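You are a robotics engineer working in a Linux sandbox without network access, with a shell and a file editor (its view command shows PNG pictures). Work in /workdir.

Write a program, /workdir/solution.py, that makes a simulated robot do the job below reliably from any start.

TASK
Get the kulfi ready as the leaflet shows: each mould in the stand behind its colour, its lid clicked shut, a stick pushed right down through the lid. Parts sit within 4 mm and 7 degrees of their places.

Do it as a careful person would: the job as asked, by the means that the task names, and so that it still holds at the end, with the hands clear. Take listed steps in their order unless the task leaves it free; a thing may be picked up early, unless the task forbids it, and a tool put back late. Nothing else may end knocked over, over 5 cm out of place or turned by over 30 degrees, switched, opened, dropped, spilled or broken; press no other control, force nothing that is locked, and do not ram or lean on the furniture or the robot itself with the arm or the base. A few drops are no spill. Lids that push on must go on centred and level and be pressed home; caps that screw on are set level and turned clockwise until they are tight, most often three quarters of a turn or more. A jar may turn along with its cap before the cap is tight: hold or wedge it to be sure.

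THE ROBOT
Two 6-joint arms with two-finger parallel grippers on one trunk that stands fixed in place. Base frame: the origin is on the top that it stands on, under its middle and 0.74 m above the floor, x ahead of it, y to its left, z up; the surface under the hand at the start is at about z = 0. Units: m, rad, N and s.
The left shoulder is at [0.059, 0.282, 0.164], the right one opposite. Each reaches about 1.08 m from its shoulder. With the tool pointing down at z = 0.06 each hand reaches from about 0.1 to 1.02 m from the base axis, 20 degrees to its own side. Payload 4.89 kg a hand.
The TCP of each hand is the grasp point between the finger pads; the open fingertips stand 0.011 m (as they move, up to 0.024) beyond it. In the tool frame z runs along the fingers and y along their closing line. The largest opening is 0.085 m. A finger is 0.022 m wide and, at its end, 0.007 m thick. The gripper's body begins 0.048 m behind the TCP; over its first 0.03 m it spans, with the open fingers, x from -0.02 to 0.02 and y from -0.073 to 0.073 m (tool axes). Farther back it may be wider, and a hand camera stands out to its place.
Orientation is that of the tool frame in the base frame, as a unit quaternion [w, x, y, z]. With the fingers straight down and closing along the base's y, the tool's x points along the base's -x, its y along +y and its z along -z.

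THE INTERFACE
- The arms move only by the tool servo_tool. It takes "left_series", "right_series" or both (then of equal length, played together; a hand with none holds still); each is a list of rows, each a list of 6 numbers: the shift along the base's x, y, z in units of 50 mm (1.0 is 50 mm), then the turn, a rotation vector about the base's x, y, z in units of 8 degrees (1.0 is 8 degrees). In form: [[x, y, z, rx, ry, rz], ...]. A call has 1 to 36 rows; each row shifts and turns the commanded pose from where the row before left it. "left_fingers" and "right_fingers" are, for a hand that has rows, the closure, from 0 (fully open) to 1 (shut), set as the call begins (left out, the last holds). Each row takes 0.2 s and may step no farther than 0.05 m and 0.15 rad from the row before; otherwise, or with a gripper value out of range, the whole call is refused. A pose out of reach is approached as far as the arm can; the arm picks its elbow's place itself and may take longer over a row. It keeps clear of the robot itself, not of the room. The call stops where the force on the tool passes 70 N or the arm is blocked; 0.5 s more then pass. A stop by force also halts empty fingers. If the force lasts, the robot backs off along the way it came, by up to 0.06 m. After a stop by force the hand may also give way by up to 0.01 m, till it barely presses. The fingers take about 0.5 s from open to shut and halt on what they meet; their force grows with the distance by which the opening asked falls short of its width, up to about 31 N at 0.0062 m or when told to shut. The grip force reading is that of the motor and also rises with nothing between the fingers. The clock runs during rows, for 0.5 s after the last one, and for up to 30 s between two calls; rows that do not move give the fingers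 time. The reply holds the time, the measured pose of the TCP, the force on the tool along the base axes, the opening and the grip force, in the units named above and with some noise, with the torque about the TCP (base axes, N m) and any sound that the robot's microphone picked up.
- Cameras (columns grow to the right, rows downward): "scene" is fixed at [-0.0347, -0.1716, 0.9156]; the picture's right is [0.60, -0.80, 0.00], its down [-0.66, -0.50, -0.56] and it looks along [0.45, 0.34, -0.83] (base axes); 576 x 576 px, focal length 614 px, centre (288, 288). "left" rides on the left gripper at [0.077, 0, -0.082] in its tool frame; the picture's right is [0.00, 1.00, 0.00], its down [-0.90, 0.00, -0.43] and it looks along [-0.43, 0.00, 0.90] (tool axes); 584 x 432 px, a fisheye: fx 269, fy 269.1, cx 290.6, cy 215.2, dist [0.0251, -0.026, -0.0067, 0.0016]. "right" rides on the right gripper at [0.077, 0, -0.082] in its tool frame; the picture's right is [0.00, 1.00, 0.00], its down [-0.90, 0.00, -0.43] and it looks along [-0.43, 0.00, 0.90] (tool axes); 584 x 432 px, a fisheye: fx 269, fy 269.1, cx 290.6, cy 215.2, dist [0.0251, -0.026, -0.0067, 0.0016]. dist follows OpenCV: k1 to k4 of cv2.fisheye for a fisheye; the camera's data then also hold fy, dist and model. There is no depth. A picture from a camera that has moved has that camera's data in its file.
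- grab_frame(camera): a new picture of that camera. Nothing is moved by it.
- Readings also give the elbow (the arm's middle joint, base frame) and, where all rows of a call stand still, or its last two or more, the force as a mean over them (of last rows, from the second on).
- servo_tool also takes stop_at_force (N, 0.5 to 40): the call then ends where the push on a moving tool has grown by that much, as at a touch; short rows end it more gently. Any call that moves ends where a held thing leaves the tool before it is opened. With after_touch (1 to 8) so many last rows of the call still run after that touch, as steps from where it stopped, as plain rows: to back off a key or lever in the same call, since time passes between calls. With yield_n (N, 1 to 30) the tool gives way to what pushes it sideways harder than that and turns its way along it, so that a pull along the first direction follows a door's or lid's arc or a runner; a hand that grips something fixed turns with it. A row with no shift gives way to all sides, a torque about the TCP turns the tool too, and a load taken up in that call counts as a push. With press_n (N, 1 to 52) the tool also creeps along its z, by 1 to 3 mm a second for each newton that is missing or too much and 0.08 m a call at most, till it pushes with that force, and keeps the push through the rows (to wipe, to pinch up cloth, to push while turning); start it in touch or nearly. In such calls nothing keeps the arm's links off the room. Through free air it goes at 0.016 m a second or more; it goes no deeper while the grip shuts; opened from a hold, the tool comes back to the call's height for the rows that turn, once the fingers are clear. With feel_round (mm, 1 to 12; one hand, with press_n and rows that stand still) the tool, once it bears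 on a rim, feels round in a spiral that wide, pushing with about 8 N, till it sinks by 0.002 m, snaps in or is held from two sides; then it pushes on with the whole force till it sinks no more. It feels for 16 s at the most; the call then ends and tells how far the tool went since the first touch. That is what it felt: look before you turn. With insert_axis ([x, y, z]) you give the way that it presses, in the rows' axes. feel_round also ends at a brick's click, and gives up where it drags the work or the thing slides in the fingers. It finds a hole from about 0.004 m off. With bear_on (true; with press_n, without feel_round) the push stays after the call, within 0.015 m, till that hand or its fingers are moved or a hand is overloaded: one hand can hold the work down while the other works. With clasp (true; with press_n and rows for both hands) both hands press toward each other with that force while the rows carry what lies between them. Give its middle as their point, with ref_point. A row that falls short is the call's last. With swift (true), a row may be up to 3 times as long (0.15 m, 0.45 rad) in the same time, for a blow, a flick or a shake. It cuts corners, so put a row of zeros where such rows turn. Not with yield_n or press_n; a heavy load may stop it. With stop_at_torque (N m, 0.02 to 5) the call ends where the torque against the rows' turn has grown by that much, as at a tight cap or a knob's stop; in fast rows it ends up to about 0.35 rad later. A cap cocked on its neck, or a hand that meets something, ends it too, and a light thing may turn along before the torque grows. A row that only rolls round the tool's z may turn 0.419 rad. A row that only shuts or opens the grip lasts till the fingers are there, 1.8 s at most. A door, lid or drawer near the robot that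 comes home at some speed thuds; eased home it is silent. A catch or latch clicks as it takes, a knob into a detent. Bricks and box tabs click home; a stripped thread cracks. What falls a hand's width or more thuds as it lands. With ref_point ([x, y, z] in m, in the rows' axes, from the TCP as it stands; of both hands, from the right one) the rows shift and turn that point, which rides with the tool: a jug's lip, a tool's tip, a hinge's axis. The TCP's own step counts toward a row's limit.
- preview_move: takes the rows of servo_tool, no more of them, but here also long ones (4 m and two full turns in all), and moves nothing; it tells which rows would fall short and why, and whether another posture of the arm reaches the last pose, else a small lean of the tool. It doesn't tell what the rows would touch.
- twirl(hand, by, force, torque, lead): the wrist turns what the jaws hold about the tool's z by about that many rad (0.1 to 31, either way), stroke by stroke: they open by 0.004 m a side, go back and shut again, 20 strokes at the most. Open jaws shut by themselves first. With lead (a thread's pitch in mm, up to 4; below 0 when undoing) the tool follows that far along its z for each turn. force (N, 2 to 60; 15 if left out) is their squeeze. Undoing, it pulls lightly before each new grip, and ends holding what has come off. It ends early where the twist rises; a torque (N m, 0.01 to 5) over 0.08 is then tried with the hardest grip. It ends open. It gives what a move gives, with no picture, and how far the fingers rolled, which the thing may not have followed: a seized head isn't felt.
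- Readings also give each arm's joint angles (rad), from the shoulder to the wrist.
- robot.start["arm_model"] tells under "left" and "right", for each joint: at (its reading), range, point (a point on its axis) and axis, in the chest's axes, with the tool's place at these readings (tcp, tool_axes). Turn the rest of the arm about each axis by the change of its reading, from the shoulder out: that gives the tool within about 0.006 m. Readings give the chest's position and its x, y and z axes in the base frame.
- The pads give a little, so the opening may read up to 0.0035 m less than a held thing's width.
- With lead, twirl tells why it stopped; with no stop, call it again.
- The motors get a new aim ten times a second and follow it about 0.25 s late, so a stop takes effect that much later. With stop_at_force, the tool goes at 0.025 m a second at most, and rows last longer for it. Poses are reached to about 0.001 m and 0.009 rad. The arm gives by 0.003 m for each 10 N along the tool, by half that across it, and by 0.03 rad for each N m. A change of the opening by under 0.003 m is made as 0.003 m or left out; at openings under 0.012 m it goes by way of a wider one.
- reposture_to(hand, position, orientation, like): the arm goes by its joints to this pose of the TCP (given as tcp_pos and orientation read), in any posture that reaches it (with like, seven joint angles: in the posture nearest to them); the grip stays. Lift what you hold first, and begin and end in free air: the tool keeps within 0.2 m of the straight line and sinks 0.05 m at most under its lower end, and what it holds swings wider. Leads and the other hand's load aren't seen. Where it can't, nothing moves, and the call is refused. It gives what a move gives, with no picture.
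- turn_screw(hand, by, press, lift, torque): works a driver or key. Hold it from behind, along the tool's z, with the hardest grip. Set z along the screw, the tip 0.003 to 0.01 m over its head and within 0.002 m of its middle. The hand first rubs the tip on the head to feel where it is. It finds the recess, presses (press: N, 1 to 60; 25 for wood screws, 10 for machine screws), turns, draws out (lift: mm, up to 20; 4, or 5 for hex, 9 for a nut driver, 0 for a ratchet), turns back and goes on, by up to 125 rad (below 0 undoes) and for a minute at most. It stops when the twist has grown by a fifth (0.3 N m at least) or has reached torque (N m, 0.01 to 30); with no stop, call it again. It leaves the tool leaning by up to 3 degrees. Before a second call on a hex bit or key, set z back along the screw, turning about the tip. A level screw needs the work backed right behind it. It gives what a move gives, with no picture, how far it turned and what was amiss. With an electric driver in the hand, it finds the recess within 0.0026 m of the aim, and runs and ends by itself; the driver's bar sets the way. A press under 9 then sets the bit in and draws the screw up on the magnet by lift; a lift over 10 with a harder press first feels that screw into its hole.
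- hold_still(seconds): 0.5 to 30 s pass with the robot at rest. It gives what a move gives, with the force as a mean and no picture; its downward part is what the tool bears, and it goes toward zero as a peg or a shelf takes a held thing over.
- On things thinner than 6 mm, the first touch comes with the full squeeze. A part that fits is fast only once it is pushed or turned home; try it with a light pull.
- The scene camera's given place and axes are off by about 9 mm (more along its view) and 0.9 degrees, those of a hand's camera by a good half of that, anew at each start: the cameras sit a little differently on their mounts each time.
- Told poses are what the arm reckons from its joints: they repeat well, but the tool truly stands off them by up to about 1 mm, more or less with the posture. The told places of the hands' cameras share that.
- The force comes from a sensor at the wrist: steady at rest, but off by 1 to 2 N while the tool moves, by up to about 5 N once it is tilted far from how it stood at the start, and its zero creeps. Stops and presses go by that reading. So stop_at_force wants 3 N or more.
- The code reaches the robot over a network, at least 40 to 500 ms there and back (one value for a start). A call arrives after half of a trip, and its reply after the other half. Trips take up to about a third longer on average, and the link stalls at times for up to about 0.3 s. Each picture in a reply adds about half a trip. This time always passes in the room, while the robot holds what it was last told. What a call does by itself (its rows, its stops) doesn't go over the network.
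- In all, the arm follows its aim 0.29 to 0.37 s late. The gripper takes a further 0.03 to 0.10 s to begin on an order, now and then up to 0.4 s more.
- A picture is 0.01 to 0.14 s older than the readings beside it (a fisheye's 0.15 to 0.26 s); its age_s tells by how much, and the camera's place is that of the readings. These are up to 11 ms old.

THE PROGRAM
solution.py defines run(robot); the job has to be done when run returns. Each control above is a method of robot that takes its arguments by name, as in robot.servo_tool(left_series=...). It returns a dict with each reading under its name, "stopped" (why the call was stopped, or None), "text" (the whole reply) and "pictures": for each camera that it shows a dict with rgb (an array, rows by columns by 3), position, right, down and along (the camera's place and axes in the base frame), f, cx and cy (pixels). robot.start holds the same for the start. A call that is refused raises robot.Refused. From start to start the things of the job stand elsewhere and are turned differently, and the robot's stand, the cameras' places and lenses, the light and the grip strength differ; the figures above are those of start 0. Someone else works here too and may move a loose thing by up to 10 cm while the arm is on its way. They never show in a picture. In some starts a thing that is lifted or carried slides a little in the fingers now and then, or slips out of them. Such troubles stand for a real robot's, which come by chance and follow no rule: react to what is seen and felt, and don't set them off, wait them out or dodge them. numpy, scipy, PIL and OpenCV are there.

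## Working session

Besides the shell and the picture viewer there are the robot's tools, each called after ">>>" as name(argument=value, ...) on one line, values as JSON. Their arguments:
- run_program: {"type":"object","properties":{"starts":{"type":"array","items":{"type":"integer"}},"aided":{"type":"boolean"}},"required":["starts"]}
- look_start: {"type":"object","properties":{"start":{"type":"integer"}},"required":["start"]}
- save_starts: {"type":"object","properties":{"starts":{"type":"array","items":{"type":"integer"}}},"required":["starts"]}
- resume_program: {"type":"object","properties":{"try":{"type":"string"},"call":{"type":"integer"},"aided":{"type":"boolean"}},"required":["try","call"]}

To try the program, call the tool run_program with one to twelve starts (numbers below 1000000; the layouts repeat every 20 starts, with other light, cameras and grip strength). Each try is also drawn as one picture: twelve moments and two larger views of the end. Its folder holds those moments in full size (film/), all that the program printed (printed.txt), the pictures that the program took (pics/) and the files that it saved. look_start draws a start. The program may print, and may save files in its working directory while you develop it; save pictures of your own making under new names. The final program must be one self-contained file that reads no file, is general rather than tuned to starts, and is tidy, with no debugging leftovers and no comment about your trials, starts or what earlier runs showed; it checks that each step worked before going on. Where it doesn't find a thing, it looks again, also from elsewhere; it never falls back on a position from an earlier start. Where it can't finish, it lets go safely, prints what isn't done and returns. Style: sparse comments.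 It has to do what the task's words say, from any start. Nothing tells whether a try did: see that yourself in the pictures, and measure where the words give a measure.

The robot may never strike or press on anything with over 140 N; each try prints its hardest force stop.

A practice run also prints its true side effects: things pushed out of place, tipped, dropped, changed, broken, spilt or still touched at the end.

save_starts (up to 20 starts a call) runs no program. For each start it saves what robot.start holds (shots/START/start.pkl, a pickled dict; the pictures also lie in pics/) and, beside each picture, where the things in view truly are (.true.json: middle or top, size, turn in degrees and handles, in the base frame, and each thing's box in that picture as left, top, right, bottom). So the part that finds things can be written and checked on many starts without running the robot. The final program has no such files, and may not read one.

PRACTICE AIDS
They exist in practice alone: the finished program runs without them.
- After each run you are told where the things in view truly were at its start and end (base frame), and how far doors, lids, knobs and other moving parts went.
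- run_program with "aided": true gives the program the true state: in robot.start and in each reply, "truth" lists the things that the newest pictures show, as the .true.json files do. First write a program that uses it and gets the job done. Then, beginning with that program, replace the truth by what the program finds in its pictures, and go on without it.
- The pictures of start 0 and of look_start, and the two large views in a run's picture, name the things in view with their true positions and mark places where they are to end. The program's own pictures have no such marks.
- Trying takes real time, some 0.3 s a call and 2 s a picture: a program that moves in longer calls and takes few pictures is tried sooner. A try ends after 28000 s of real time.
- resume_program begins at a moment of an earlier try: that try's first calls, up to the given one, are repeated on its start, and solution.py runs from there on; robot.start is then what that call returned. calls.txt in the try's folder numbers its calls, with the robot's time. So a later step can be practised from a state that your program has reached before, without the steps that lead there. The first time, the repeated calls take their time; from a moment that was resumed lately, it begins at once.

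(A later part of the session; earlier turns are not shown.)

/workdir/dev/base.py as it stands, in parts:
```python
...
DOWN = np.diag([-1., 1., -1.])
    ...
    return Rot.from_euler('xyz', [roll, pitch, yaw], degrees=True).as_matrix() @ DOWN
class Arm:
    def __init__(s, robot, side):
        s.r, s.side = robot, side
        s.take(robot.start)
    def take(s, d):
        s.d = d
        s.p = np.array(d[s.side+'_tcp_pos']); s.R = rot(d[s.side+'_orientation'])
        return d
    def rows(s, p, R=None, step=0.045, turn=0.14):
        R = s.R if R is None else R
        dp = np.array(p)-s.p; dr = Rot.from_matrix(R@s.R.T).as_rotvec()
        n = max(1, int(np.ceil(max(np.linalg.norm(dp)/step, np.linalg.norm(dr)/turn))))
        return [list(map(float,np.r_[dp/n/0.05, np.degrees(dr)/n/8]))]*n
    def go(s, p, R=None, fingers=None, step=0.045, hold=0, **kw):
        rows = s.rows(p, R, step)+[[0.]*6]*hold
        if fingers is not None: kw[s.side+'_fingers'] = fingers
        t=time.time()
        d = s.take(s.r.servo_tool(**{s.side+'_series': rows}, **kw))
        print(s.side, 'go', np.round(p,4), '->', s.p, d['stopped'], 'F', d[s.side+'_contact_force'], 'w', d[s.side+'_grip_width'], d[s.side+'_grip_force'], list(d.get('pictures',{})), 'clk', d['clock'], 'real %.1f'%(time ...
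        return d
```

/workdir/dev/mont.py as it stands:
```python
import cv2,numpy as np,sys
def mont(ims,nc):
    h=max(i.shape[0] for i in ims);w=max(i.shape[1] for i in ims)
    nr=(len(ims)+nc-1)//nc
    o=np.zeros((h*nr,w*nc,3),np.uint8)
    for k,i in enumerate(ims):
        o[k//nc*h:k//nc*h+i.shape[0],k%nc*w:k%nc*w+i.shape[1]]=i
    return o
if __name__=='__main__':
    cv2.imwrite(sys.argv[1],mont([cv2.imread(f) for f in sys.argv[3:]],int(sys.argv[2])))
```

View /workdir/dev/m1.png

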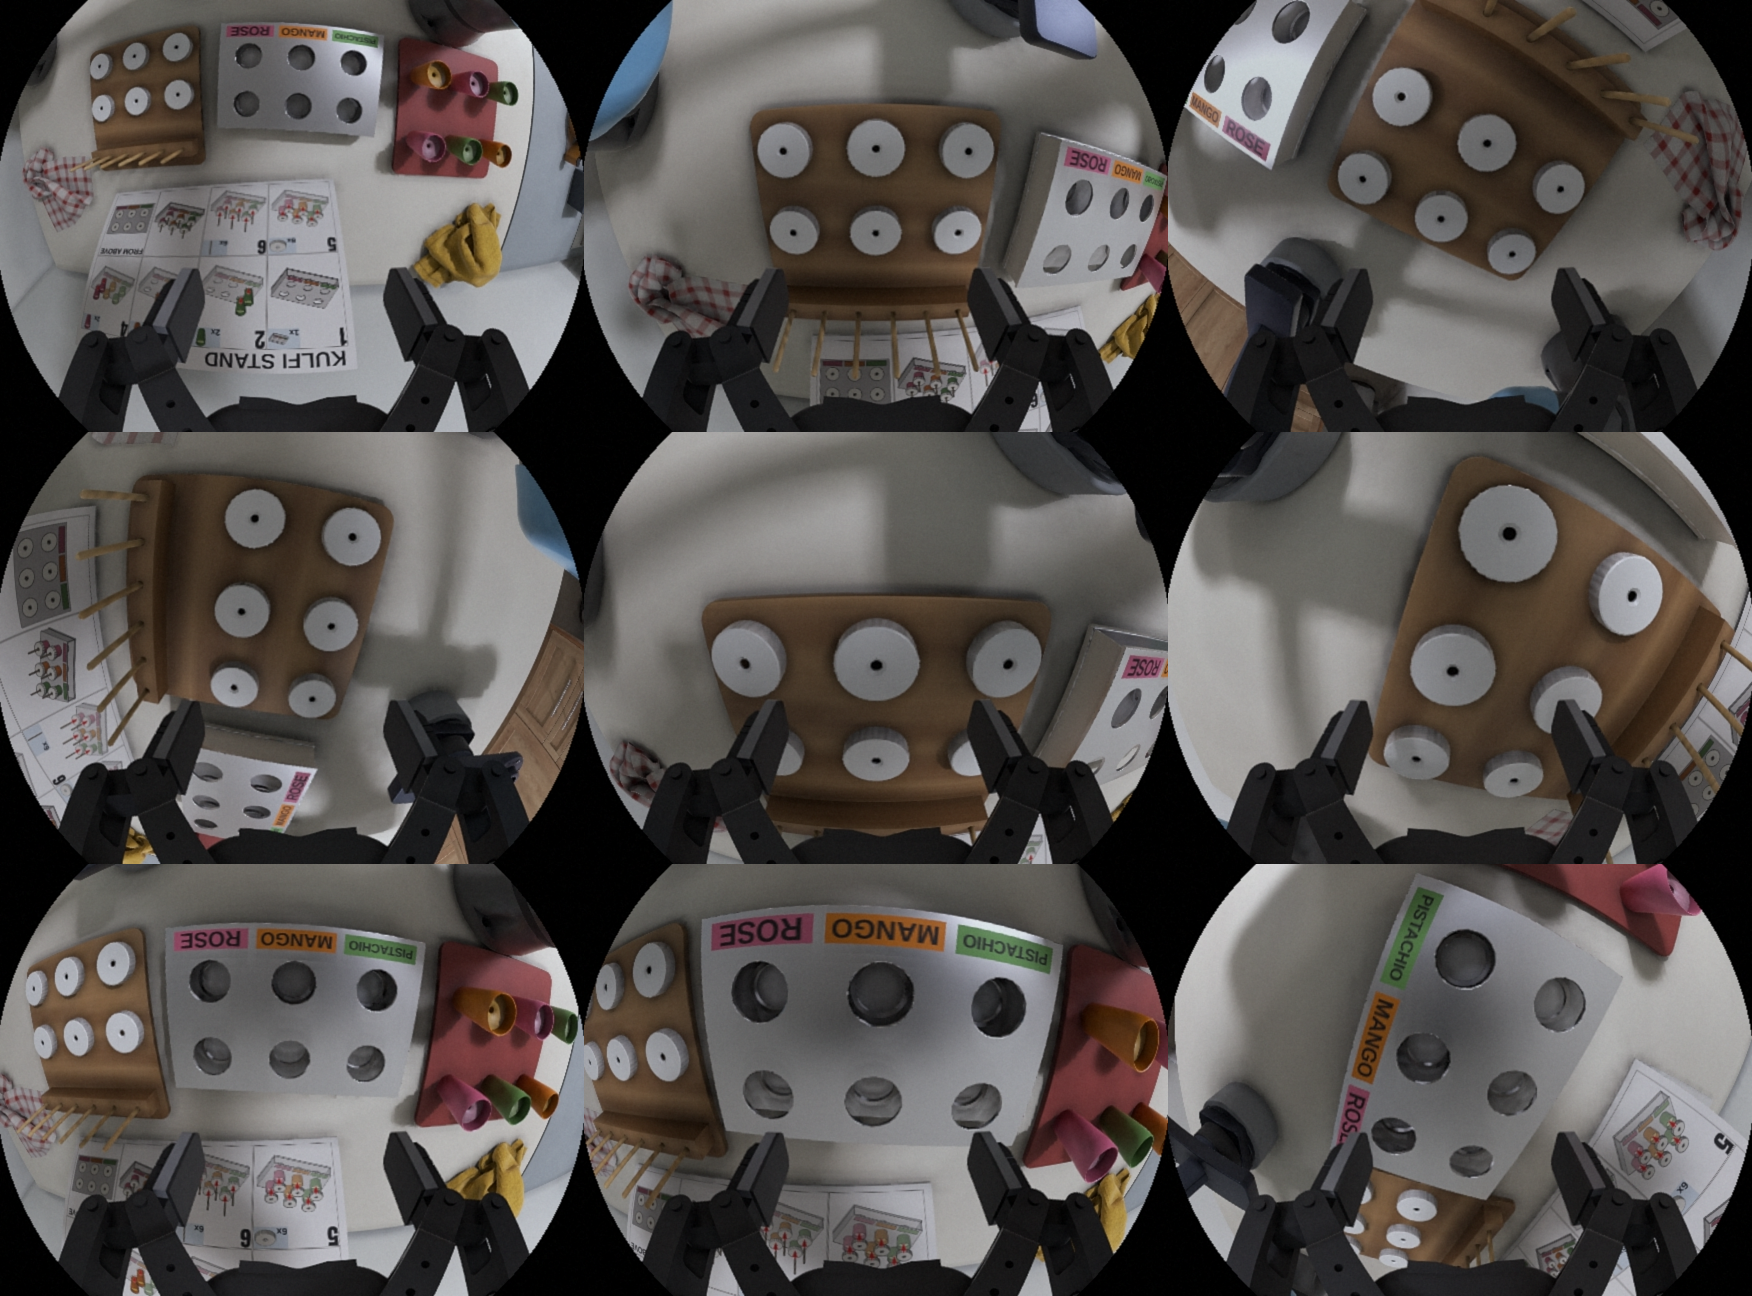

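```bash
cd /workdir; cat > dev/cam.py <<'E'
import numpy as np, cv2
from scipy.spatial.transform import Rotation as Rot
from scipy.optimize import least_squares
from scipy import ndimage as ndi
class View:
    def __init__(s,pic,fix=np.zeros(6),intr=np.zeros(4)):
        s.pic=pic; s.rgb=pic['rgb']
        R=np.array([pic['right'],pic['down'],pic['along']],float).T
        s.R0=Rot.from_matrix(R).as_matrix(); s.o0=np.array(pic['position'],float)
        s.set(fix,intr)
    def set(s,fix,intr=np.zeros(4)):
        s.R=s.R0@Rot.from_rotvec(fix[3:6]).as_matrix(); s.o=s.o0+s.R0@fix[:3]
        p=s.pic; s.f=np.array([p['f'],p['fy']])*(1+intr[0]); s.c=np.array([p['cx'],p['cy']])+intr[1:3]; s.k=np.array(p['dist'])+[intr[3],0,0,0]
        return s
    def project(s,X):
        c=(np.asarray(X)-s.o)@s.R; r=np.hypot(c[...,0],c[...,1])+1e-12
        t=np.arctan2(r,c[...,2]); t2=t*t; k=s.k
        d=t*(1+t2*(k[0]+t2*(k[1]+t2*(k[2]+t2*k[3]))))
        return c[...,:2]*(d/r)[...,None]*s.f+s.c
    def ray(s,uv):
        m=(np.asarray(uv,float)-s.c)/s.f; d=np.linalg.norm(m,axis=-1)+1e-12; t=d.copy();k=s.k
        for _ in range(12):
            t2=t*t; t=d/(1+t2*(k[0]+t2*(k[1]+t2*(k[2]+t2*k[3]))))
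        return np.concatenate([m*(np.sin(t)/d)[...,None],np.cos(t)[...,None]],-1)@s.R.T
    def onplane(s,uv,z):
        v=s.ray(uv); return s.o+v*((z-s.o[2])/v[...,2])[...,None]
    def top(s,c,half,z,res=0.001,img=None):
        g=np.arange(-half,half+res/2,res)
        X=np.stack(np.broadcast_arrays(c[0]+g[:,None],c[1]+g[None,:],z),-1)
        uv=s.project(X).astype(np.float32)
        return cv2.remap(s.rgb if img is None else img,uv[...,0],uv[...,1],cv2.INTER_CUBIC),X
E
cat > dev/t2.py <<'E'
import pickle,sys
sys.path.insert(0,'dev')
from cam import *
np.set_printoptions(precision=3,suppress=True,linewidth=150)
def holes(v,c):
    im,X=v.top(c,0.16,0.022); f=im.astype(np.float32); g=f.min(2)
    yy,xx=np.mgrid[-32:33,-32:33]; r=np.hypot(xx,yy)
    K=lambda a,b:cv2.filter2D(g,-1,(((r>=a)&(r<b))/((r>=a)&(r<b)).sum()).astype(np.float32))
    ring=K(7,20); sc=np.minimum(ring-K(0,2.5),ring-K(27,32))/(ring+20)
    pk=(sc==ndi.maximum_filter(sc,31))&(sc>0.25)
    out=[]
    for i,j in zip(*np.nonzero(pk)):
        p=X[i,j]
        for _ in range(3):
            t,Y=v.top(p,0.008,0.022,0.0002); t=t.astype(float).mean(2)
            d=np.linalg.norm(Y-p,axis=-1)
            hi=np.median(t[(d>0.006)]); lo=t[d<0.004].min()
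            w=np.clip((hi+lo)/2+0.1*(hi-lo)-t,0,None)*(d<0.006)
            p=(Y*w[...,None]).sum((0,1))/w.sum()
        out.append((p,v.project(p)))
    return out
for st,c in [(0,(0.294,-0.061)),(3,(0.194,-0.111)),(13,(0.294,-0.211))]:
    log=pickle.load(open(f'runs/003_start{st}/log.pkl','rb'))
    V=[View(d['pictures']['left']) for d in log[1:19]]
    P0=np.array([[c[0]+a,c[1]+b] for a in(-0.035,0.04) for b in(-0.08,0,0.08)])
    obs=[]
    for i,v in enumerate(V):
        for p,uv in holes(v,c):
            d=np.linalg.norm(P0-p[:2],axis=1)
            if d.min()<0.02: obs.append((i,d.argmin(),uv))
    for name,use,ni,fz in [('all',range(18),0,1),('intr',range(18),4,1),('notilt',[0,1,2,4,5,6,12,13,14,15,16],0,0),('few',[0,2,6,12],0,0)]:
        O=[o for o in obs if o[0] in use]
        def res(x):
            intr=np.r_[x[19:19+ni],np.zeros(4-ni)]
            for v in V:v.set(x[:6],intr)
            P=np.c_[x[6:18].reshape(6,2),np.full(6,0.021+x[18]*fz)]
            return np.concatenate([V[i].project(P[k])-uv for i,k,uv in O])
        r=least_squares(res,np.r_[np.zeros(6),P0.ravel(),0,np.zeros(ni)],loss='soft_l1',f_scale=0.5,x_scale='jac')
        x=r.x; e=res(x).reshape(-1,2)
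        print(st,name,len(O),'rms',np.sqrt((e**2).mean()).round(3),'t',x[:3]*1e3,'r',np.degrees(x[3:6]),'z',(21+x[18]*1e3).round(2),x[19:])
        if name=='all':
            print((x[6:18].reshape(6,2)*1e3).ravel())
            for i in use: print('  ',i,sum(o[0]==i for o in O),np.mean([e[n] for n,o in enumerate(O) if o[0]==i],0),end='')
            print()
E
python3 dev/t2.py
```

```text
0 all 108 rms 0.956 t [ 3.519 -1.286  1.947] r [0.033 0.054 0.459] z 20.66 []
[ 259.721 -140.345  259.86   -60.338  260.115   19.614  339.659 -140.677  339.743  -60.605  340.124   19.496]
   0 6 [ 0.111 -0.355]   1 6 [ 0.291 -0.005]   2 6 [-0.05  0.14]   3 6 [0.04  0.146]   4 6 [0.07  0.067]   5 6 [0.054 0.186]   6 6 [0.267 0.154]   7 6 [-0.138  0.033]   8 6 [0.034 0.218]   9 6 [0.141 0.003]   10 6 [-0.025 -0.018]   11 6 [-0.262  0.069]   12 6 [-0.856 -0.635]   13 6 [-0.308  0.134]   14 6 [-0.028 -0.294]   15 6 [ 1.933 -0.976]   16 6 [-0.844 -0.354]   17 6 [-0.083  0.011]
0 intr 108 rms 0.953 t [ 3.535 -1.348  1.687] r [0.056 0.079 0.461] z 20.63 [ 0.     0.134 -0.173  0.003]
0 notilt 66 rms 1.211 t [ 3.299 -1.106  1.57 ] r [0.056 0.118 0.412] z 21.0 []
0 few 24 rms 0.595 t [5.977 0.397 3.251] r [ 0.388 -0.653  1.482] z 21.0 []
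3 all 108 rms 1.02 t [-1.742 -1.515 -1.058] r [0.04  0.157 0.044] z 20.4 []
[ 158.85  -191.337  158.986 -111.556  159.106  -31.684  238.701 -191.544  238.768 -111.68   238.958  -31.684]
   0 6 [-0.04  -0.069]   1 6 [ 0.122 -0.222]   2 6 [-0.165 -0.132]   3 6 [0.034 0.135]   4 6 [-0.113  0.124]   5 6 [ 0.178 -0.033]   6 6 [ 0.036 -0.043]   7 6 [-0.153  0.118]   8 6 [0.275 0.088]   9 6 [ 0.14  -0.012]   10 6 [-0.048  0.221]   11 6 [-0.203  0.181]   12 6 [-0.597 -0.882]   13 6 [-0.05  -0.013]   14 6 [0.044 0.101]   15 6 [ 1.108 -0.193]   16 6 [-1.63  -0.415]   17 6 [-0.015  0.022]
3 intr 108 rms 1.017 t [-1.691 -1.531 -1.554] r [0.081 0.329 0.047] z 20.4 [ 0.001  0.853 -0.217  0.003]
3 notilt 66 rms 1.289 t [-1.684 -1.205 -1.715] r [0.069 0.135 0.078] z 21.0 []
3 few 24 rms 1.222 t [-2.317 -1.335 -1.126] r [ 0.047  0.307 -0.192] z 21.0 []
13 all 108 rms 1.125 t [-1.347  0.412 -6.27 ] r [-0.129  0.509  0.531] z 20.34 []
[ 258.669 -290.905  258.715 -211.055  258.803 -131.167  338.41  -290.972  338.461 -211.13   338.689 -131.227]
   0 6 [ 0.049 -0.031]   1 6 [ 0.008 -0.237]   2 6 [0.006 0.19 ]   3 6 [0.06  0.102]   4 6 [ 0.167 -0.044]   5 6 [0.268 0.2  ]   6 6 [-0.075 -0.098]   7 6 [0.026 0.212]   8 6 [-0.051 -0.084]   9 6 [0.059 0.083]   10 6 [-0.09   0.006]   11 6 [0.035 0.103]   12 6 [-1.084 -1.051]   13 6 [-0.119  0.324]   14 6 [-0.021 -0.024]   15 6 [ 1.252 -0.599]   16 6 [-1.436 -0.388]   17 6 [-0.15  -0.099]
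13 intr 108 rms 1.123 t [-1.394  0.416 -6.628] r [-0.083  0.377  0.529] z 20.35 [ 0.001 -0.656 -0.212  0.001]
13 notilt 66 rms 1.426 t [-1.51   0.673 -6.95 ] r [-0.127  0.554  0.489] z 21.0 []
13 few 24 rms 1.354 t [ 0.473  0.57  -6.636] r [-0.154  0.008  1.175] z 21.0 []
```

```bash
cd /workdir; cat > dev/t3.py <<'E'
import pickle,sys
sys.path.insert(0,'dev')
from cam import *
from mont import mont
fix=np.r_[np.array([3.519,-1.286,1.947])/1e3,np.radians([0.033,0.054,0.459])]
log=pickle.load(open('runs/003_start0/log.pkl','rb'))
l2=pickle.load(open('runs/002_start0/log.pkl','rb'))
ims=[]
def add(d,c,half,z,res):
    v=View(d['pictures']['left'],fix); im,X=v.top(c,half,z,res); ims.append(im[::-1,::-1,::-1].copy())
add(log[19],(0.317,0.206),0.14,0.044,0.0005)
add(log[20],(0.317,0.206),0.14,0.044,0.0005)
add(l2[4],(0.288,0.465),0.035,0.083,0.000125)
add(log[13],(0.2599,-0.0603),0.035,0.022,0.000125)
add(l2[2],(0.29,0.2),0.035,0.044,0.000125)
add(l2[4],(0.398,0.467),0.035,0.083,0.000125)
cv2.imwrite('dev/m1.png',mont(ims,3))
E
python3 dev/t3.py
```

```text
(no output)
```

View /workdir/dev/m1.png

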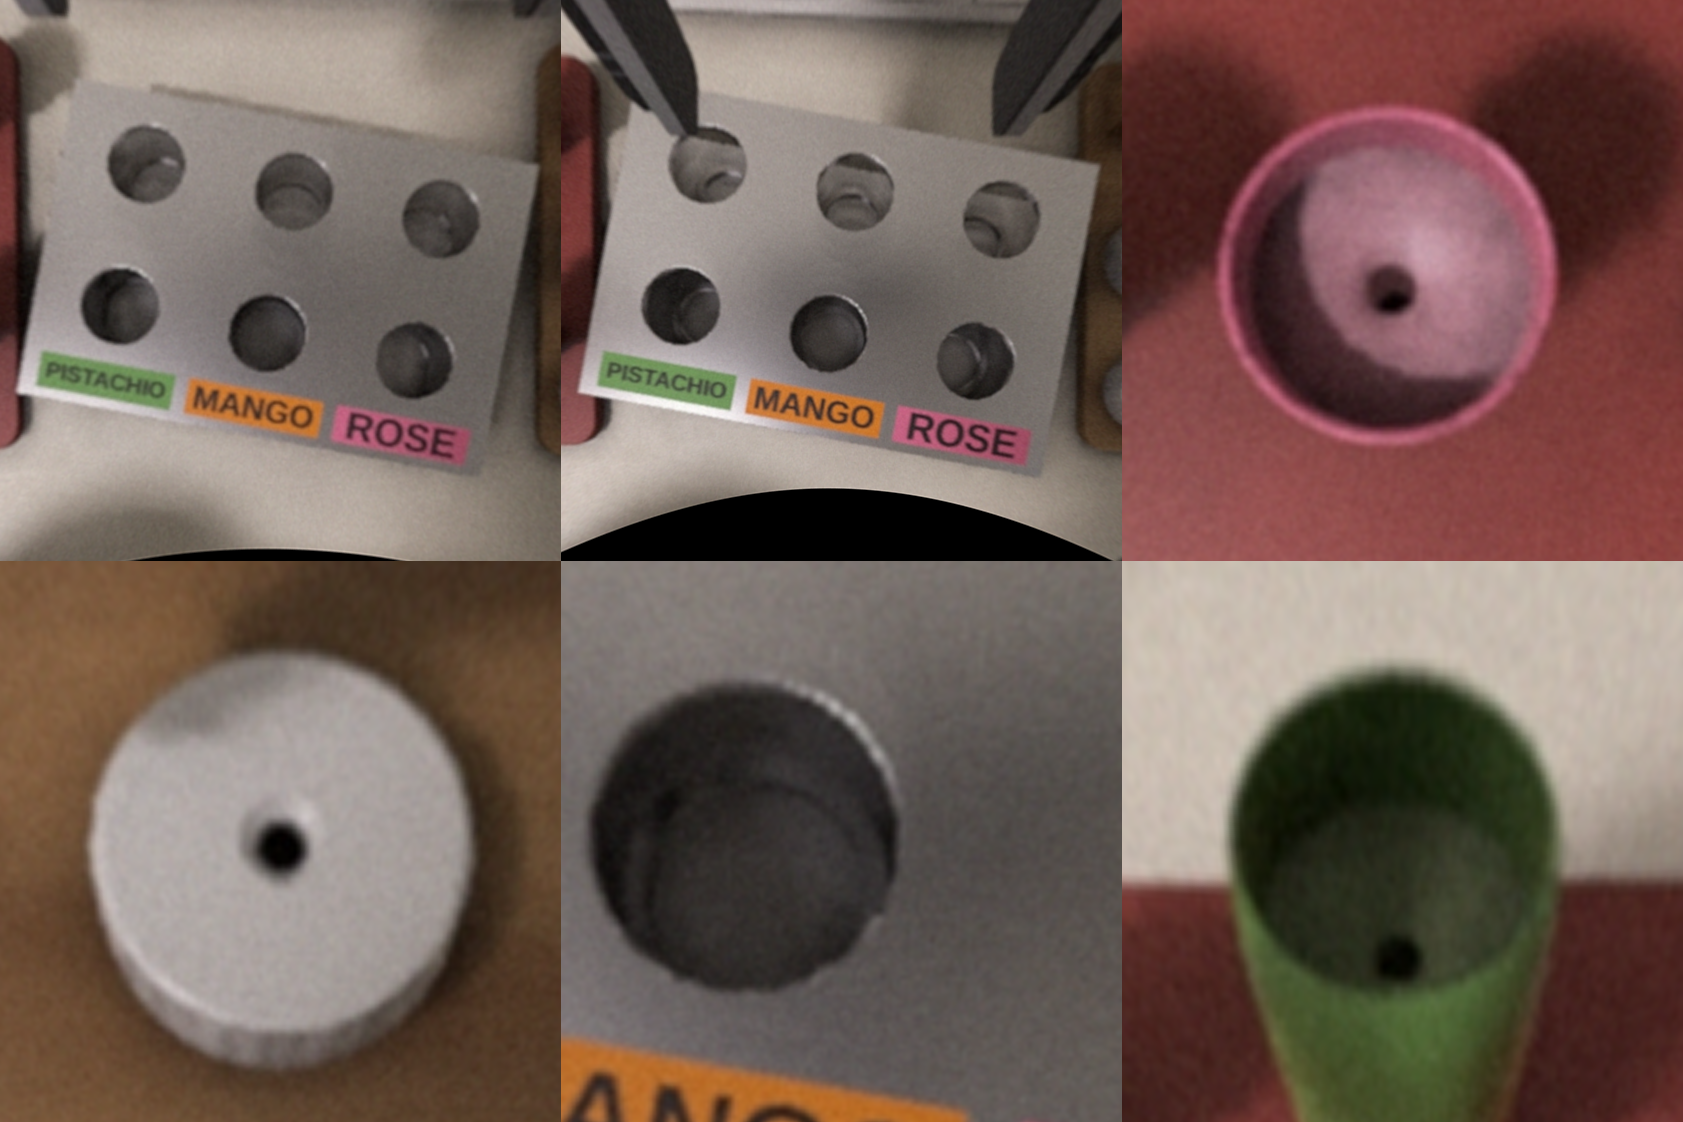

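```bash
cd /workdir; python3 - <<'E'
s=open('dev/base.py').read()
s=s.replace("class Arm:","LOG=open('log.txt','w',buffering=1)\ndef log(*a): print(*a,file=LOG)\nclass Arm:")
s=s.replace("        print(s.side, 'go'","        log(s.side, 'go'").replace(", list(d.get('pictures',{})), 'clk', d['clock'], 'real %.1f'%(time.time()-t))",", 'T', d[s.side+'_wrist_torque'], 'clk', d['clock'], {k:v for k,v in d.items() if not k.startswith(('left_','right_','chest','left joints','right joints')) and k not in ('stopped','text','clock','truth','pictures')})")
open('dev/base.py','w').write(s)
E
cat dev/base.py > solution.py; cat >> solution.py <<'E'
def run(robot):
    L=Arm(robot,'left'); R=Arm(robot,'right')
    shots=[]
    def shot(tag,names=()):
        d=robot.grab_frame(camera='left'); d['tcp']=L.p; d['R']=L.R; d['tag']=tag; shots.append(d)
        pickle.dump(shots,open('log.pkl','wb'))
        for t in d['truth']:
            if np.linalg.norm(np.array(t['centre'][:2])-L.p[:2])<0.03: log('   ',tag,len(shots)-1,t)
        return d
    R.go([R.p[0],R.p[1],0.42]); R.go([0.40,-0.27,0.62])
    L.go([L.p[0],L.p[1],0.38])
    L.go([0.33,0.3,0.3],DOWN)
    m=np.array([0.3983,0.4672])
    h=np.array([0.317+(280-163)*0.0005,0.206+(280-146.5)*0.0005])
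    L.go([*m,0.13],DOWN,fingers=0.25,hold=2); shot('pre')
    L.go([*m,0.086],DOWN,hold=2); shot('at')
    L.go(L.p,DOWN,fingers=1,hold=2); shot('grip')
    L.go([*m,0.18],DOWN,hold=2); shot('lift')
    L.go([*h,0.18],DOWN,hold=2); shot('over')
    L.go([*h,0.13],DOWN,hold=2); shot('over2')
    L.go([*h,0.10],DOWN,hold=2)
    L.go([*h,0.07],DOWN,step=0.003,stop_at_force=6); shot('in')
    L.go(L.p,DOWN,fingers=0.3,hold=2)
    L.go([*h,0.13],DOWN,hold=2); shot('left')
    L.go([h[0]+0.05,h[1],0.16],DOWN,hold=2); shot('left')
    l=np.array([0.3401,0.0195])
    L.go([*l,0.16],DOWN)
    L.go([*l,0.06],DOWN,fingers=0.22,hold=2); shot('prelid')
    L.go([*l,0.033],DOWN,step=0.005,stop_at_force=5); shot('atlid')
    L.go(L.p,DOWN,fingers=1,hold=2); shot('grip')
    L.go([*l,0.14],DOWN,hold=2); shot('lift')
    L.go([*h,0.14],DOWN,hold=2); shot('over')
    L.go([*h,0.11],DOWN,hold=2); shot('over2')
    L.go([*h,0.07],DOWN,step=0.002,stop_at_force=4); shot('touch')
    for i in range(12):
        d=L.go(L.p-[0,0,0.002],DOWN,hold=1)
        if abs(d['left_contact_force'][2])>45: break
    shot('pressed')
    L.go(L.p,DOWN,fingers=0.25,hold=2)
    L.go([*h,0.14],DOWN,hold=2); shot('left')
    s=np.array([0.4275,0.0295])
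    L.go([*h,0.18],DOWN)
    L.go([*s,0.18],DOWN,fingers=0.7,hold=2); shot('prestick')
    L.go([*s,0.12],DOWN,hold=2); shot('atstick')
    L.go(L.p,DOWN,fingers=1,hold=2); shot('grip')
    L.go([*s,0.135],DOWN,hold=2);
    L.go([*s,0.17],DOWN,hold=2); shot('lift')
    L.go([*s,0.23],DOWN)
    L.go([*h,0.23],DOWN,hold=2); shot('over')
    L.go([*h,0.20],DOWN,hold=2); shot('over2')
    L.go([*h,0.17],DOWN,step=0.002,stop_at_force=4); shot('touch')
    for i in range(25):
        d=L.go([*h,L.p[2]-0.004],DOWN,hold=1)
        if abs(d['left_contact_force'][2])>35: break
    shot('pressed')
    L.go(L.p,DOWN,fingers=0.7,hold=2)
    L.go([*h,0.18],DOWN,hold=2); shot('left')
E
```

```text
(no output)
```

>>> run_program(starts=[0], aided=true)

```text
start 0: the program ran to its end; ended at 106 s after 101 calls; force stops 0; side effects: none; picture: runs/004_start0/film.png
truly, at the start (base frame, m): kulfi stand middle [0.317, 0.206, 0.022], turned -100.0 degrees; green mould middle [0.398, 0.467, 0.046], turned -89.0 degrees; bamboo stick middle [0.427, 0.029, 0.064], turned -90.0 degrees; green mould middle [0.287, 0.541, 0.046], turned -89.0 degrees; bamboo stick middle [0.427, -0.007, 0.064], turned -90.0 degrees; orange mould middle [0.289, 0.389, 0.046], turned -89.0 degrees; bamboo stick middle [0.427, -0.043, 0.064], turned -90.0 degrees; orange mould middle [0.397, 0.543, 0.046], turned -89.0 degrees; bamboo stick middle [0.427, -0.079, 0.064], turned -90.0 degrees; pink mould middle [0.288, 0.465, 0.046], turned -89.0 degrees; bamboo stick middle [0.427, -0.115, 0.064], turned -90.0 degrees; pink mould middle [0.41, 0.388, 0.046], turned 38.0 degrees; bamboo stick middle [0.427, -0.151, 0.064], turned -90.0 degrees; mould lid middle [0.259,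 0.019, 0.016], turned 90.0 degrees; mould lid middle [0.259, -0.061, 0.016], turned 90.0 degrees; mould lid middle [0.259, -0.141, 0.016], turned 90.0 degrees
truly, at the end (base frame, m): kulfi stand middle [0.317, 0.206, 0.022], turned -100.0 degrees; green mould middle [0.375, 0.272, 0.045], turned -89.0 degrees; bamboo stick middle [0.375, 0.273, 0.083], turned -90.0 degrees; green mould middle [0.287, 0.541, 0.046], turned -89.0 degrees; bamboo stick middle [0.427, -0.007, 0.064], turned -90.0 degrees; orange mould middle [0.289, 0.389, 0.046], turned -89.0 degrees; bamboo stick middle [0.427, -0.043, 0.064], turned -90.0 degrees; orange mould middle [0.397, 0.543, 0.046], turned -89.0 degrees; bamboo stick middle [0.427, -0.079, 0.064], turned -90.0 degrees; pink mould middle [0.288, 0.465, 0.046], turned -89.0 degrees; bamboo stick middle [0.427, -0.115, 0.064], turned -90.0 degrees; pink mould middle [0.41, 0.388, 0.046], turned 38.0 degrees; bamboo stick middle [0.427, -0.151, 0.064], turned -90.0 degrees; mould lid middle [0.259, 0.019, 0.016], turned 90.0 degrees; mould lid middle [0.259, -0.061, 0.016], turned 90.0 degrees; mould lid middle [0.259, -0.141, 0.016], turned 90.0 degrees
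```

```bash
cd /workdir; sed 's/left go //; s/None //' runs/004_start0/log.txt | cut -c1-260
```

```text
right go [ 0.535  -0.1683  0.42  ] -> [ 0.5352 -0.1684  0.4206] F [-0.1, 0.1, -0.7] w 0.0852 0.0 T [0.0, -0.01, 0.0] clk 1.1 {}
right go [ 0.4  -0.27  0.62] -> [ 0.3997 -0.2695  0.6193] F [0.0, 0.0, -0.9] w 0.0852 0.0 T [0.01, 0.01, 0.01] clk 3.0 {}
[0.5731 0.2831 0.38  ] -> [0.573  0.2828 0.3798] F [-0.1, -1.1, 0.1] w 0.0852 0.0 T [0.17, -0.01, -0.02] clk 3.9 {}
[0.33 0.3  0.3 ] -> [0.3302 0.3001 0.2997] F [0.3, -0.7, -0.2] w 0.0852 0.1 T [0.12, 0.05, 0.0] clk 5.8 {}
[0.3983 0.4672 0.13  ] -> [0.3972 0.4677 0.13  ] F [-0.3, -0.8, 0.5] w 0.0644 0.1 T [0.12, -0.05, 0.02] clk 8.1 {}
    pre 0 {'name': 'green mould', 'centre': [0.398, 0.467, 0.046], 'size': [0.042, 0.042, 0.074], 'yaw': -89.0, 'tilt': 0, 'foot_top_z': [0.009, 0.083]}
[0.3983 0.4672 0.086 ] -> [0.3987 0.4672 0.086 ] F [-0.1, -0.9, 0.1] w 0.0644 0.0 T [0.13, -0.02, 0.0] clk 9.5 {}
    at 1 {'name': 'green mould', 'centre': [0.398, 0.467, 0.046], 'size': [0.042, 0.042, 0.074], 'yaw': -89.0, 'tilt': 0, 'foot_top_z': [0.009, 0.083]}
[0.3987 0.4672 0.086 ] -> [0.3987 0.4672 0.0863] F [0.1, -0.7, 0.4] w 0.042 30.2 T [0.12, 0.0, 0.0] clk 11.5 {}
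    grip 2 {'name': 'green mould', 'centre': [0.398, 0.467, 0.046], 'size': [0.042, 0.042, 0.074], 'yaw': -89.0, 'tilt': 0, 'foot_top_z': [0.009, 0.083]}
[0.3983 0.4672 0.18  ] -> [0.3989 0.4676 0.18  ] F [0.0, -0.3, -0.4] w 0.042 30.0 T [0.06, -0.02, 0.0] clk 13.3 {}
    lift 3 {'name': 'green mould', 'centre': [0.398, 0.467, 0.14], 'size': [0.042, 0.042, 0.074], 'yaw': -89.0, 'tilt': 0, 'foot_top_z': [0.102, 0.177]}
[0.3755 0.2728 0.18  ] -> [0.3748 0.2727 0.1798] F [-0.8, 0.0, -0.6] w 0.042 30.8 T [0.0, -0.11, 0.0] clk 15.6 {}
    over 4 {'name': 'green mould', 'centre': [0.374, 0.272, 0.139], 'size': [0.042, 0.042, 0.074], 'yaw': -89.0, 'tilt': 0, 'foot_top_z': [0.102, 0.176]}
[0.3755 0.2728 0.13  ] -> [0.3754 0.2727 0.13  ] F [0.6, -0.4, -0.1] w 0.042 30.6 T [0.06, 0.08, 0.02] clk 17.2 {}
    over2 5 {'name': 'green mould', 'centre': [0.375, 0.273, 0.09], 'size': [0.042, 0.042, 0.074], 'yaw': -89.0, 'tilt': 0, 'foot_top_z': [0.052, 0.127]}
[0.3755 0.2728 0.1   ] -> [0.3757 0.2729 0.1   ] F [0.2, -0.5, 0.4] w 0.042 30.5 T [0.1, 0.02, 0.01] clk 18.6 {}
[0.3755 0.2728 0.07  ] -> [0.3761 0.2723 0.0854] stopped in row 8 (left hand): the force on the tool changed by as much as was asked; the commanded pose now lies on the row's line, as far along as the tool got F [-0.6, -0.8, 0.7] w 0.042 30.4 T [0.14, 0.0, 0.0
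    in 6 {'name': 'green mould', 'centre': [0.375, 0.272, 0.045], 'size': [0.042, 0.042, 0.074], 'yaw': -89.0, 'tilt': 0, 'foot_top_z': [0.008, 0.082]}
[0.3761 0.2723 0.0854] -> [0.376  0.2724 0.0854] F [-0.3, -1.1, 0.5] w 0.0592 0.0 T [0.15, -0.06, 0.01] clk 22.1 {}
[0.3755 0.2728 0.13  ] -> [0.3753 0.2723 0.13  ] F [0.4, -1.1, -0.5] w 0.0592 0.1 T [0.16, 0.04, -0.02] clk 23.4 {}
    left 7 {'name': 'green mould', 'centre': [0.375, 0.272, 0.045], 'size': [0.042, 0.042, 0.074], 'yaw': -89.0, 'tilt': 0, 'foot_top_z': [0.008, 0.082]}
[0.4255 0.2728 0.16  ] -> [0.4256 0.2732 0.16  ] F [-0.3, -1.0, -0.1] w 0.0592 0.1 T [0.14, -0.05, 0.0] clk 25.1 {}
[0.3401 0.0195 0.16  ] -> [0.3399 0.0191 0.1595] F [0.1, -0.1, 0.7] w 0.0592 0.1 T [0.02, 0.02, 0.0] clk 27.1 {}
[0.3401 0.0195 0.06  ] -> [0.3407 0.0193 0.0605] F [-0.2, -0.6, 0.5] w 0.0665 0.1 T [0.09, -0.02, 0.02] clk 28.8 {}
[0.3401 0.0195 0.033 ] -> [0.3402 0.0198 0.0327] F [0.0, -0.7, 0.2] w 0.0665 0.1 T [0.11, -0.02, 0.0] clk 30.9 {}
[0.3402 0.0198 0.0327] -> [0.3404 0.0199 0.033 ] F [0.1, -1.3, 0.2] w 0.0479 30.7 T [0.18, 0.01, 0.0] clk 32.9 {}
[0.3401 0.0195 0.14  ] -> [0.3395 0.0195 0.1395] F [0.4, -0.5, 0.3] w 0.0479 30.2 T [0.09, 0.05, -0.01] clk 34.7 {}
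[0.3755 0.2728 0.14  ] -> [0.3755 0.2725 0.1405] F [-0.5, -0.9, 0.6] w 0.0479 30.7 T [0.15, -0.1, 0.0] clk 37.1 {}
    over 13 {'name': 'green mould', 'centre': [0.375, 0.272, 0.045], 'size': [0.042, 0.042, 0.074], 'yaw': -89.0, 'tilt': 0, 'foot_top_z': [0.008, 0.082]}
[0.3755 0.2728 0.11  ] -> [0.3757 0.2725 0.1102] F [0.3, -0.5, 0.6] w 0.0479 30.1 T [0.08, 0.03, 0.01] clk 38.6 {}
    over2 14 {'name': 'green mould', 'centre': [0.375, 0.272, 0.045], 'size': [0.042, 0.042, 0.074], 'yaw': -89.0, 'tilt': 0, 'foot_top_z': [0.008, 0.082]}
[0.3755 0.2728 0.07  ] -> [0.3757 0.2726 0.0973] stopped in row 9 (left hand): the force on the tool changed by as much as was asked; the commanded pose now lies on the row's line, as far along as the tool got F [-0.2, -0.7, 1.8] w 0.0479 30.4 T [0.11, -0.04, 
    touch 15 {'name': 'green mould', 'centre': [0.375, 0.272, 0.045], 'size': [0.042, 0.042, 0.074], 'yaw': -89.0, 'tilt': 0, 'foot_top_z': [0.008, 0.082]}
[0.3757 0.2726 0.0953] -> [0.3763 0.2725 0.0971] F [-0.9, -0.4, 4.8] w 0.0479 30.6 T [0.08, -0.11, 0.0] clk 42.4 {}
[0.3763 0.2725 0.0951] -> [0.3769 0.2724 0.097 ] F [-2.8, -0.5, 10.7] w 0.0479 31.2 T [0.1, -0.09, 0.0] clk 43.5 {}
[0.3769 0.2724 0.095 ] -> [0.3766 0.2728 0.0968] F [-3.2, -2.5, 16.3] w 0.0479 30.6 T [0.14, -0.02, 0.0] clk 44.6 {}
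[0.3766 0.2728 0.0948] -> [0.3763 0.2724 0.0958] F [-3.1, -1.3, 20.1] w 0.0479 30.6 T [0.07, 0.04, 0.01] clk 45.7 {'heard': 'snap'}
[0.3763 0.2724 0.0938] -> [0.3768 0.2724 0.0942] F [-2.5, -0.6, 19.9] w 0.0479 31.0 T [0.13, 0.04, 0.01] clk 46.8 {}
[0.3768 0.2724 0.0922] -> [0.3768 0.2723 0.0929] F [-1.9, -0.8, 21.3] w 0.0479 30.9 T [0.09, 0.07, 0.01] clk 47.9 {}
[0.3768 0.2723 0.0909] -> [0.3772 0.2723 0.0903] F [-0.9, -0.9, 21.1] w 0.0479 30.4 T [0.1, 0.12, 0.03] clk 49.0 {}
[0.3772 0.2723 0.0883] -> [0.3773 0.2726 0.0888] F [-1.4, -0.8, 21.5] w 0.0479 30.2 T [0.09, 0.13, 0.02] clk 50.1 {}
[0.3773 0.2726 0.0868] -> [0.3773 0.2724 0.087 ] F [-2.0, -1.4, 21.7] w 0.0479 30.6 T [0.16, 0.06, 0.02] clk 51.2 {}
[0.3773 0.2724 0.085 ] -> [0.3775 0.2725 0.0845] F [-3.1, -1.1, 21.1] w 0.0476 29.7 T [0.14, -0.05, 0.02] clk 52.3 {}
[0.3775 0.2725 0.0825] -> [0.3778 0.2725 0.0837] F [-2.9, -1.1, 21.5] w 0.0476 29.5 T [0.14, 0.0, 0.01] clk 53.4 {}
[0.3778 0.2725 0.0817] -> [0.3782 0.2727 0.0811] F [-2.0, -0.9, 21.0] w 0.0476 29.5 T [0.13, 0.01, -0.01] clk 54.5 {}
    pressed 16 {'name': 'green mould', 'centre': [0.375, 0.272, 0.045], 'size': [0.042, 0.042, 0.074], 'yaw': -89.0, 'tilt': 0, 'foot_top_z': [0.008, 0.082]}
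[0.3782 0.2727 0.0811] -> [0.3752 0.2728 0.0728] F [-0.5, -0.7, 0.9] w 0.0636 0.1 T [0.1, -0.07, 0.01] clk 56.4 {}
[0.3755 0.2728 0.14  ] -> [0.3761 0.2724 0.1406] F [-0.1, -0.5, 0.1] w 0.0636 0.2 T [0.07, -0.02, -0.01] clk 57.9 {}
    left 17 {'name': 'green mould', 'centre': [0.375, 0.272, 0.045], 'size': [0.042, 0.042, 0.074], 'yaw': -89.0, 'tilt': 0, 'foot_top_z': [0.008, 0.082]}
[0.3755 0.2728 0.18  ] -> [0.3756 0.2735 0.1799] F [-0.3, -1.0, 0.1] w 0.0636 0.1 T [0.15, -0.04, -0.01] clk 58.9 {}
[0.4275 0.0295 0.18  ] -> [0.4271 0.029  0.1792] F [-0.3, 0.0, 0.8] w 0.0257 0.0 T [0.01, -0.04, 0.01] clk 61.2 {}
    prestick 18 {'name': 'bamboo stick', 'centre': [0.427, 0.029, 0.064], 'size': [0.005, 0.005, 0.11], 'yaw': -90.0, 'tilt': 0, 'foot_top_z': [0.009, 0.119]}
[0.4275 0.0295 0.12  ] -> [0.4273 0.0288 0.1203] F [0.0, -0.3, 0.2] w 0.0257 0.1 T [0.05, -0.01, 0.0] clk 62.8 {}
    atstick 19 {'name': 'bamboo stick', 'centre': [0.427, 0.029, 0.064], 'size': [0.005, 0.005, 0.11], 'yaw': -90.0, 'tilt': 0, 'foot_top_z': [0.009, 0.119]}
[0.4273 0.0288 0.1203] -> [0.4275 0.0289 0.1205] F [0.0, -0.3, 1.2] w 0.0053 28.8 T [0.07, -0.05, 0.0] clk 64.3 {}
    grip 20 {'name': 'bamboo stick', 'centre': [0.427, 0.029, 0.064], 'size': [0.005, 0.005, 0.11], 'yaw': -91.0, 'tilt': 0, 'foot_top_z': [0.009, 0.119]}
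[0.4275 0.0295 0.135 ] -> [0.4279 0.0302 0.135 ] F [-0.3, -0.9, -0.1] w 0.0053 28.1 T [0.15, -0.05, -0.01] clk 65.7 {}
[0.4275 0.0295 0.17  ] -> [0.4274 0.029  0.1697] F [-0.6, -0.3, 0.0] w 0.0053 28.2 T [0.05, -0.1, -0.01] clk 67.0 {}
    lift 21 {'name': 'bamboo stick', 'centre': [0.427, 0.029, 0.113], 'size': [0.005, 0.005, 0.11], 'yaw': -90.0, 'tilt': 0, 'foot_top_z': [0.058, 0.168]}
[0.4275 0.0295 0.23  ] -> [0.4269 0.0293 0.2308] F [-0.5, -0.8, -0.1] w 0.0053 28.4 T [0.1, -0.08, -0.02] clk 68.2 {}
[0.3755 0.2728 0.23  ] -> [0.3753 0.2732 0.2295] F [-0.5, -0.6, 0.8] w 0.0053 28.2 T [0.1, -0.06, -0.01] clk 70.5 {}
    over 22 {'name': 'green mould', 'centre': [0.375, 0.272, 0.045], 'size': [0.042, 0.042, 0.074], 'yaw': -89.0, 'tilt': 0, 'foot_top_z': [0.008, 0.082]}
    over 22 {'name': 'bamboo stick', 'centre': [0.375, 0.273, 0.173], 'size': [0.005, 0.005, 0.11], 'yaw': -90.0, 'tilt': 0, 'foot_top_z': [0.118, 0.228]}
[0.3755 0.2728 0.2   ] -> [0.3757 0.2731 0.2003] F [-0.3, -0.8, 0.8] w 0.0053 28.5 T [0.11, -0.04, 0.0] clk 71.9 {}
    over2 23 {'name': 'green mould', 'centre': [0.375, 0.272, 0.045], 'size': [0.042, 0.042, 0.074], 'yaw': -89.0, 'tilt': 0, 'foot_top_z': [0.008, 0.082]}
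    over2 23 {'name': 'bamboo stick', 'centre': [0.375, 0.273, 0.144], 'size': [0.005, 0.005, 0.11], 'yaw': -90.0, 'tilt': 0, 'foot_top_z': [0.089, 0.199]}
[0.3755 0.2728 0.17  ] -> [0.3759 0.2727 0.1929] stopped in row 6 (left hand): the force on the tool changed by as much as was asked; the commanded pose now lies on the row's line, as far along as the tool got F [-0.6, -0.6, 0.1] w 0.0053 27.7 T [0.09, -0.08, 
    touch 24 {'name': 'green mould', 'centre': [0.375, 0.272, 0.045], 'size': [0.042, 0.042, 0.074], 'yaw': -89.0, 'tilt': 0, 'foot_top_z': [0.008, 0.082]}
    touch 24 {'name': 'bamboo stick', 'centre': [0.375, 0.272, 0.136], 'size': [0.005, 0.005, 0.11], 'yaw': -90.0, 'tilt': 0, 'foot_top_z': [0.081, 0.191]}
[0.3755 0.2728 0.1889] -> [0.3763 0.2727 0.1918] F [0.4, -0.8, 6.5] w 0.0053 28.5 T [0.08, -0.16, 0.01] clk 75.5 {}
[0.3755 0.2728 0.1878] -> [0.3752 0.2728 0.1887] F [0.5, -0.6, 6.9] w 0.0053 28.1 T [0.06, -0.08, 0.0] clk 76.6 {}
[0.3755 0.2728 0.1847] -> [0.3755 0.2728 0.1842] F [0.5, -1.2, 6.7] w 0.0053 28.1 T [0.11, -0.18, 0.01] clk 77.7 {}
[0.3755 0.2728 0.1802] -> [0.3755 0.2724 0.1801] F [0.7, -0.9, 6.6] w 0.0053 29.1 T [0.12, -0.13, 0.01] clk 78.8 {}
[0.3755 0.2728 0.1761] -> [0.3751 0.2728 0.1761] F [-1.1, -1.2, 7.6] w 0.0053 28.8 T [0.03, 0.01, 0.01] clk 79.9 {}
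[0.3755 0.2728 0.1721] -> [0.3756 0.2725 0.1721] F [-1.4, -1.4, 7.5] w 0.0053 28.5 T [0.12, 0.06, 0.01] clk 81.0 {}
[0.3755 0.2728 0.1681] -> [0.3755 0.2732 0.1677] F [-1.4, -1.2, 7.5] w 0.0053 28.5 T [0.11, -0.03, 0.01] clk 82.1 {}
[0.3755 0.2728 0.1637] -> [0.3757 0.2729 0.1641] F [-0.4, -1.7, 6.9] w 0.0053 28.5 T [0.11, 0.05, 0.02] clk 83.2 {}
[0.3755 0.2728 0.1601] -> [0.3759 0.2723 0.16  ] F [-1.1, -1.4, 7.0] w 0.0053 28.3 T [0.15, 0.06, 0.01] clk 84.3 {}
[0.3755 0.2728 0.156 ] -> [0.3753 0.2734 0.1556] F [0.7, -2.1, 7.0] w 0.0053 28.4 T [0.08, -0.05, 0.0] clk 85.4 {}
[0.3755 0.2728 0.1516] -> [0.3757 0.2729 0.1523] F [0.3, -0.8, 7.3] w 0.0053 28.1 T [0.08, -0.09, 0.01] clk 86.5 {}
[0.3755 0.2728 0.1483] -> [0.375  0.2724 0.1475] F [0.9, -0.5, 6.7] w 0.0053 27.9 T [0.03, -0.11, 0.0] clk 87.6 {}
[0.3755 0.2728 0.1435] -> [0.3756 0.2727 0.1441] F [-0.2, 0.3, 6.9] w 0.0053 28.3 T [0.11, -0.04, 0.01] clk 88.7 {}
[0.3755 0.2728 0.1401] -> [0.3758 0.2731 0.1403] F [-0.8, -1.3, 7.2] w 0.0053 28.0 T [0.04, 0.02, 0.0] clk 89.8 {}
[0.3755 0.2728 0.1363] -> [0.3758 0.2725 0.139 ] F [-1.3, -0.7, 15.3] w 0.0053 28.0 T [0.16, 0.03, 0.01] clk 90.9 {}
[0.3755 0.2728 0.135 ] -> [0.3764 0.2727 0.1351] F [-0.9, -1.1, 17.2] w 0.0053 28.5 T [0.11, -0.08, 0.01] clk 92.0 {}
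[0.3755 0.2728 0.1311] -> [0.3749 0.2728 0.1312] F [0.5, -1.1, 17.5] w 0.0053 28.2 T [0.18, -0.03, 0.0] clk 93.1 {}
[0.3755 0.2728 0.1272] -> [0.3757 0.2726 0.1274] F [-0.7, -0.1, 16.5] w 0.0053 28.5 T [0.07, -0.08, 0.01] clk 94.2 {}
[0.3755 0.2728 0.1234] -> [0.3756 0.2728 0.1239] F [-0.4, -0.8, 16.8] w 0.0053 28.1 T [0.2, 0.0, 0.0] clk 95.3 {}
[0.3755 0.2728 0.1199] -> [0.3756 0.2726 0.1195] F [-0.7, -0.2, 16.8] w 0.0053 28.1 T [0.02, -0.08, 0.01] clk 96.4 {}
[0.3755 0.2728 0.1155] -> [0.3753 0.2724 0.1154] F [0.0, 0.0, 17.3] w 0.0053 28.5 T [0.04, -0.02, 0.0] clk 97.5 {}
[0.3755 0.2728 0.1114] -> [0.3755 0.2726 0.1117] F [0.3, -0.9, 15.6] w 0.0053 28.0 T [0.07, -0.1, 0.0] clk 98.5 {}
[0.3755 0.2728 0.1077] -> [0.3756 0.2727 0.1092] F [-1.7, -1.1, 21.4] w 0.0053 28.1 T [0.15, 0.04, 0.01] clk 99.7 {}
[0.3755 0.2728 0.1052] -> [0.3757 0.2731 0.1092] F [-3.4, -2.7, 32.3] w 0.0053 28.5 T [0.09, 0.14, 0.0] clk 100.7 {}
[0.3755 0.2728 0.1052] -> [0.3758 0.2725 0.1091] F [-5.6, -0.4, 43.3] w 0.0053 28.4 T [0.16, 0.21, 0.0] clk 101.8 {}
    pressed 25 {'name': 'green mould', 'centre': [0.375, 0.272, 0.045], 'size': [0.042, 0.042, 0.074], 'yaw': -88.0, 'tilt': 0, 'foot_top_z': [0.008, 0.082]}
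    pressed 25 {'name': 'bamboo stick', 'centre': [0.375, 0.272, 0.083], 'size': [0.005, 0.005, 0.11], 'yaw': -90.0, 'tilt': 0, 'foot_top_z': [0.028, 0.138]}
[0.3758 0.2725 0.1091] -> [0.3762 0.273  0.1089] F [-3.1, -0.7, 41.3] w 0.0236 7.1 T [0.14, 0.11, 0.01] clk 104.7 {}
[0.3755 0.2728 0.18  ] -> [0.3723 0.2732 0.164 ] stopped in row 3 (left hand): the held thing left the tool; the commanded pose is now the measured one F [-0.1, -0.8, -0.3] w 0.0252 0.0 T [0.12, -0.02, -0.01] clk 105.8 {'stopped in row 3 (left hand)': 'the hel
    left 26 {'name': 'green mould', 'centre': [0.375, 0.272, 0.045], 'size': [0.042, 0.042, 0.074], 'yaw': -89.0, 'tilt': 0, 'foot_top_z': [0.008, 0.082]}
    left 26 {'name': 'bamboo stick', 'centre': [0.375, 0.273, 0.083], 'size': [0.005, 0.005, 0.11], 'yaw': -90.0, 'tilt': 0, 'foot_top_z': [0.028, 0.138]}
```

```bash
cd /workdir; cat > dev/show.py <<'E'
import pickle,sys,cv2
sys.path.insert(0,'dev')
from mont import mont
log=pickle.load(open(sys.argv[1],'rb'))
ims=[]
for k in sys.argv[3:]:
    d=log[int(k)]; im=d['pictures']['left']['rgb'][:,:,::-1].copy()
    im=cv2.resize(im[110:400,150:440],None,fx=1.5,fy=1.5,interpolation=cv2.INTER_CUBIC)
    cv2.putText(im,k+' '+d['tag'],(5,20),0,0.7,(0,255,255),2); ims.append(im)
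cv2.imwrite('dev/m1.png',mont(ims,int(sys.argv[2])))
E
python3 dev/show.py runs/004_start0/log.pkl 4 0 2 4 5 6 9 11 13 14 17 18 19 22 23 25 26
```

```text
(no output)
```

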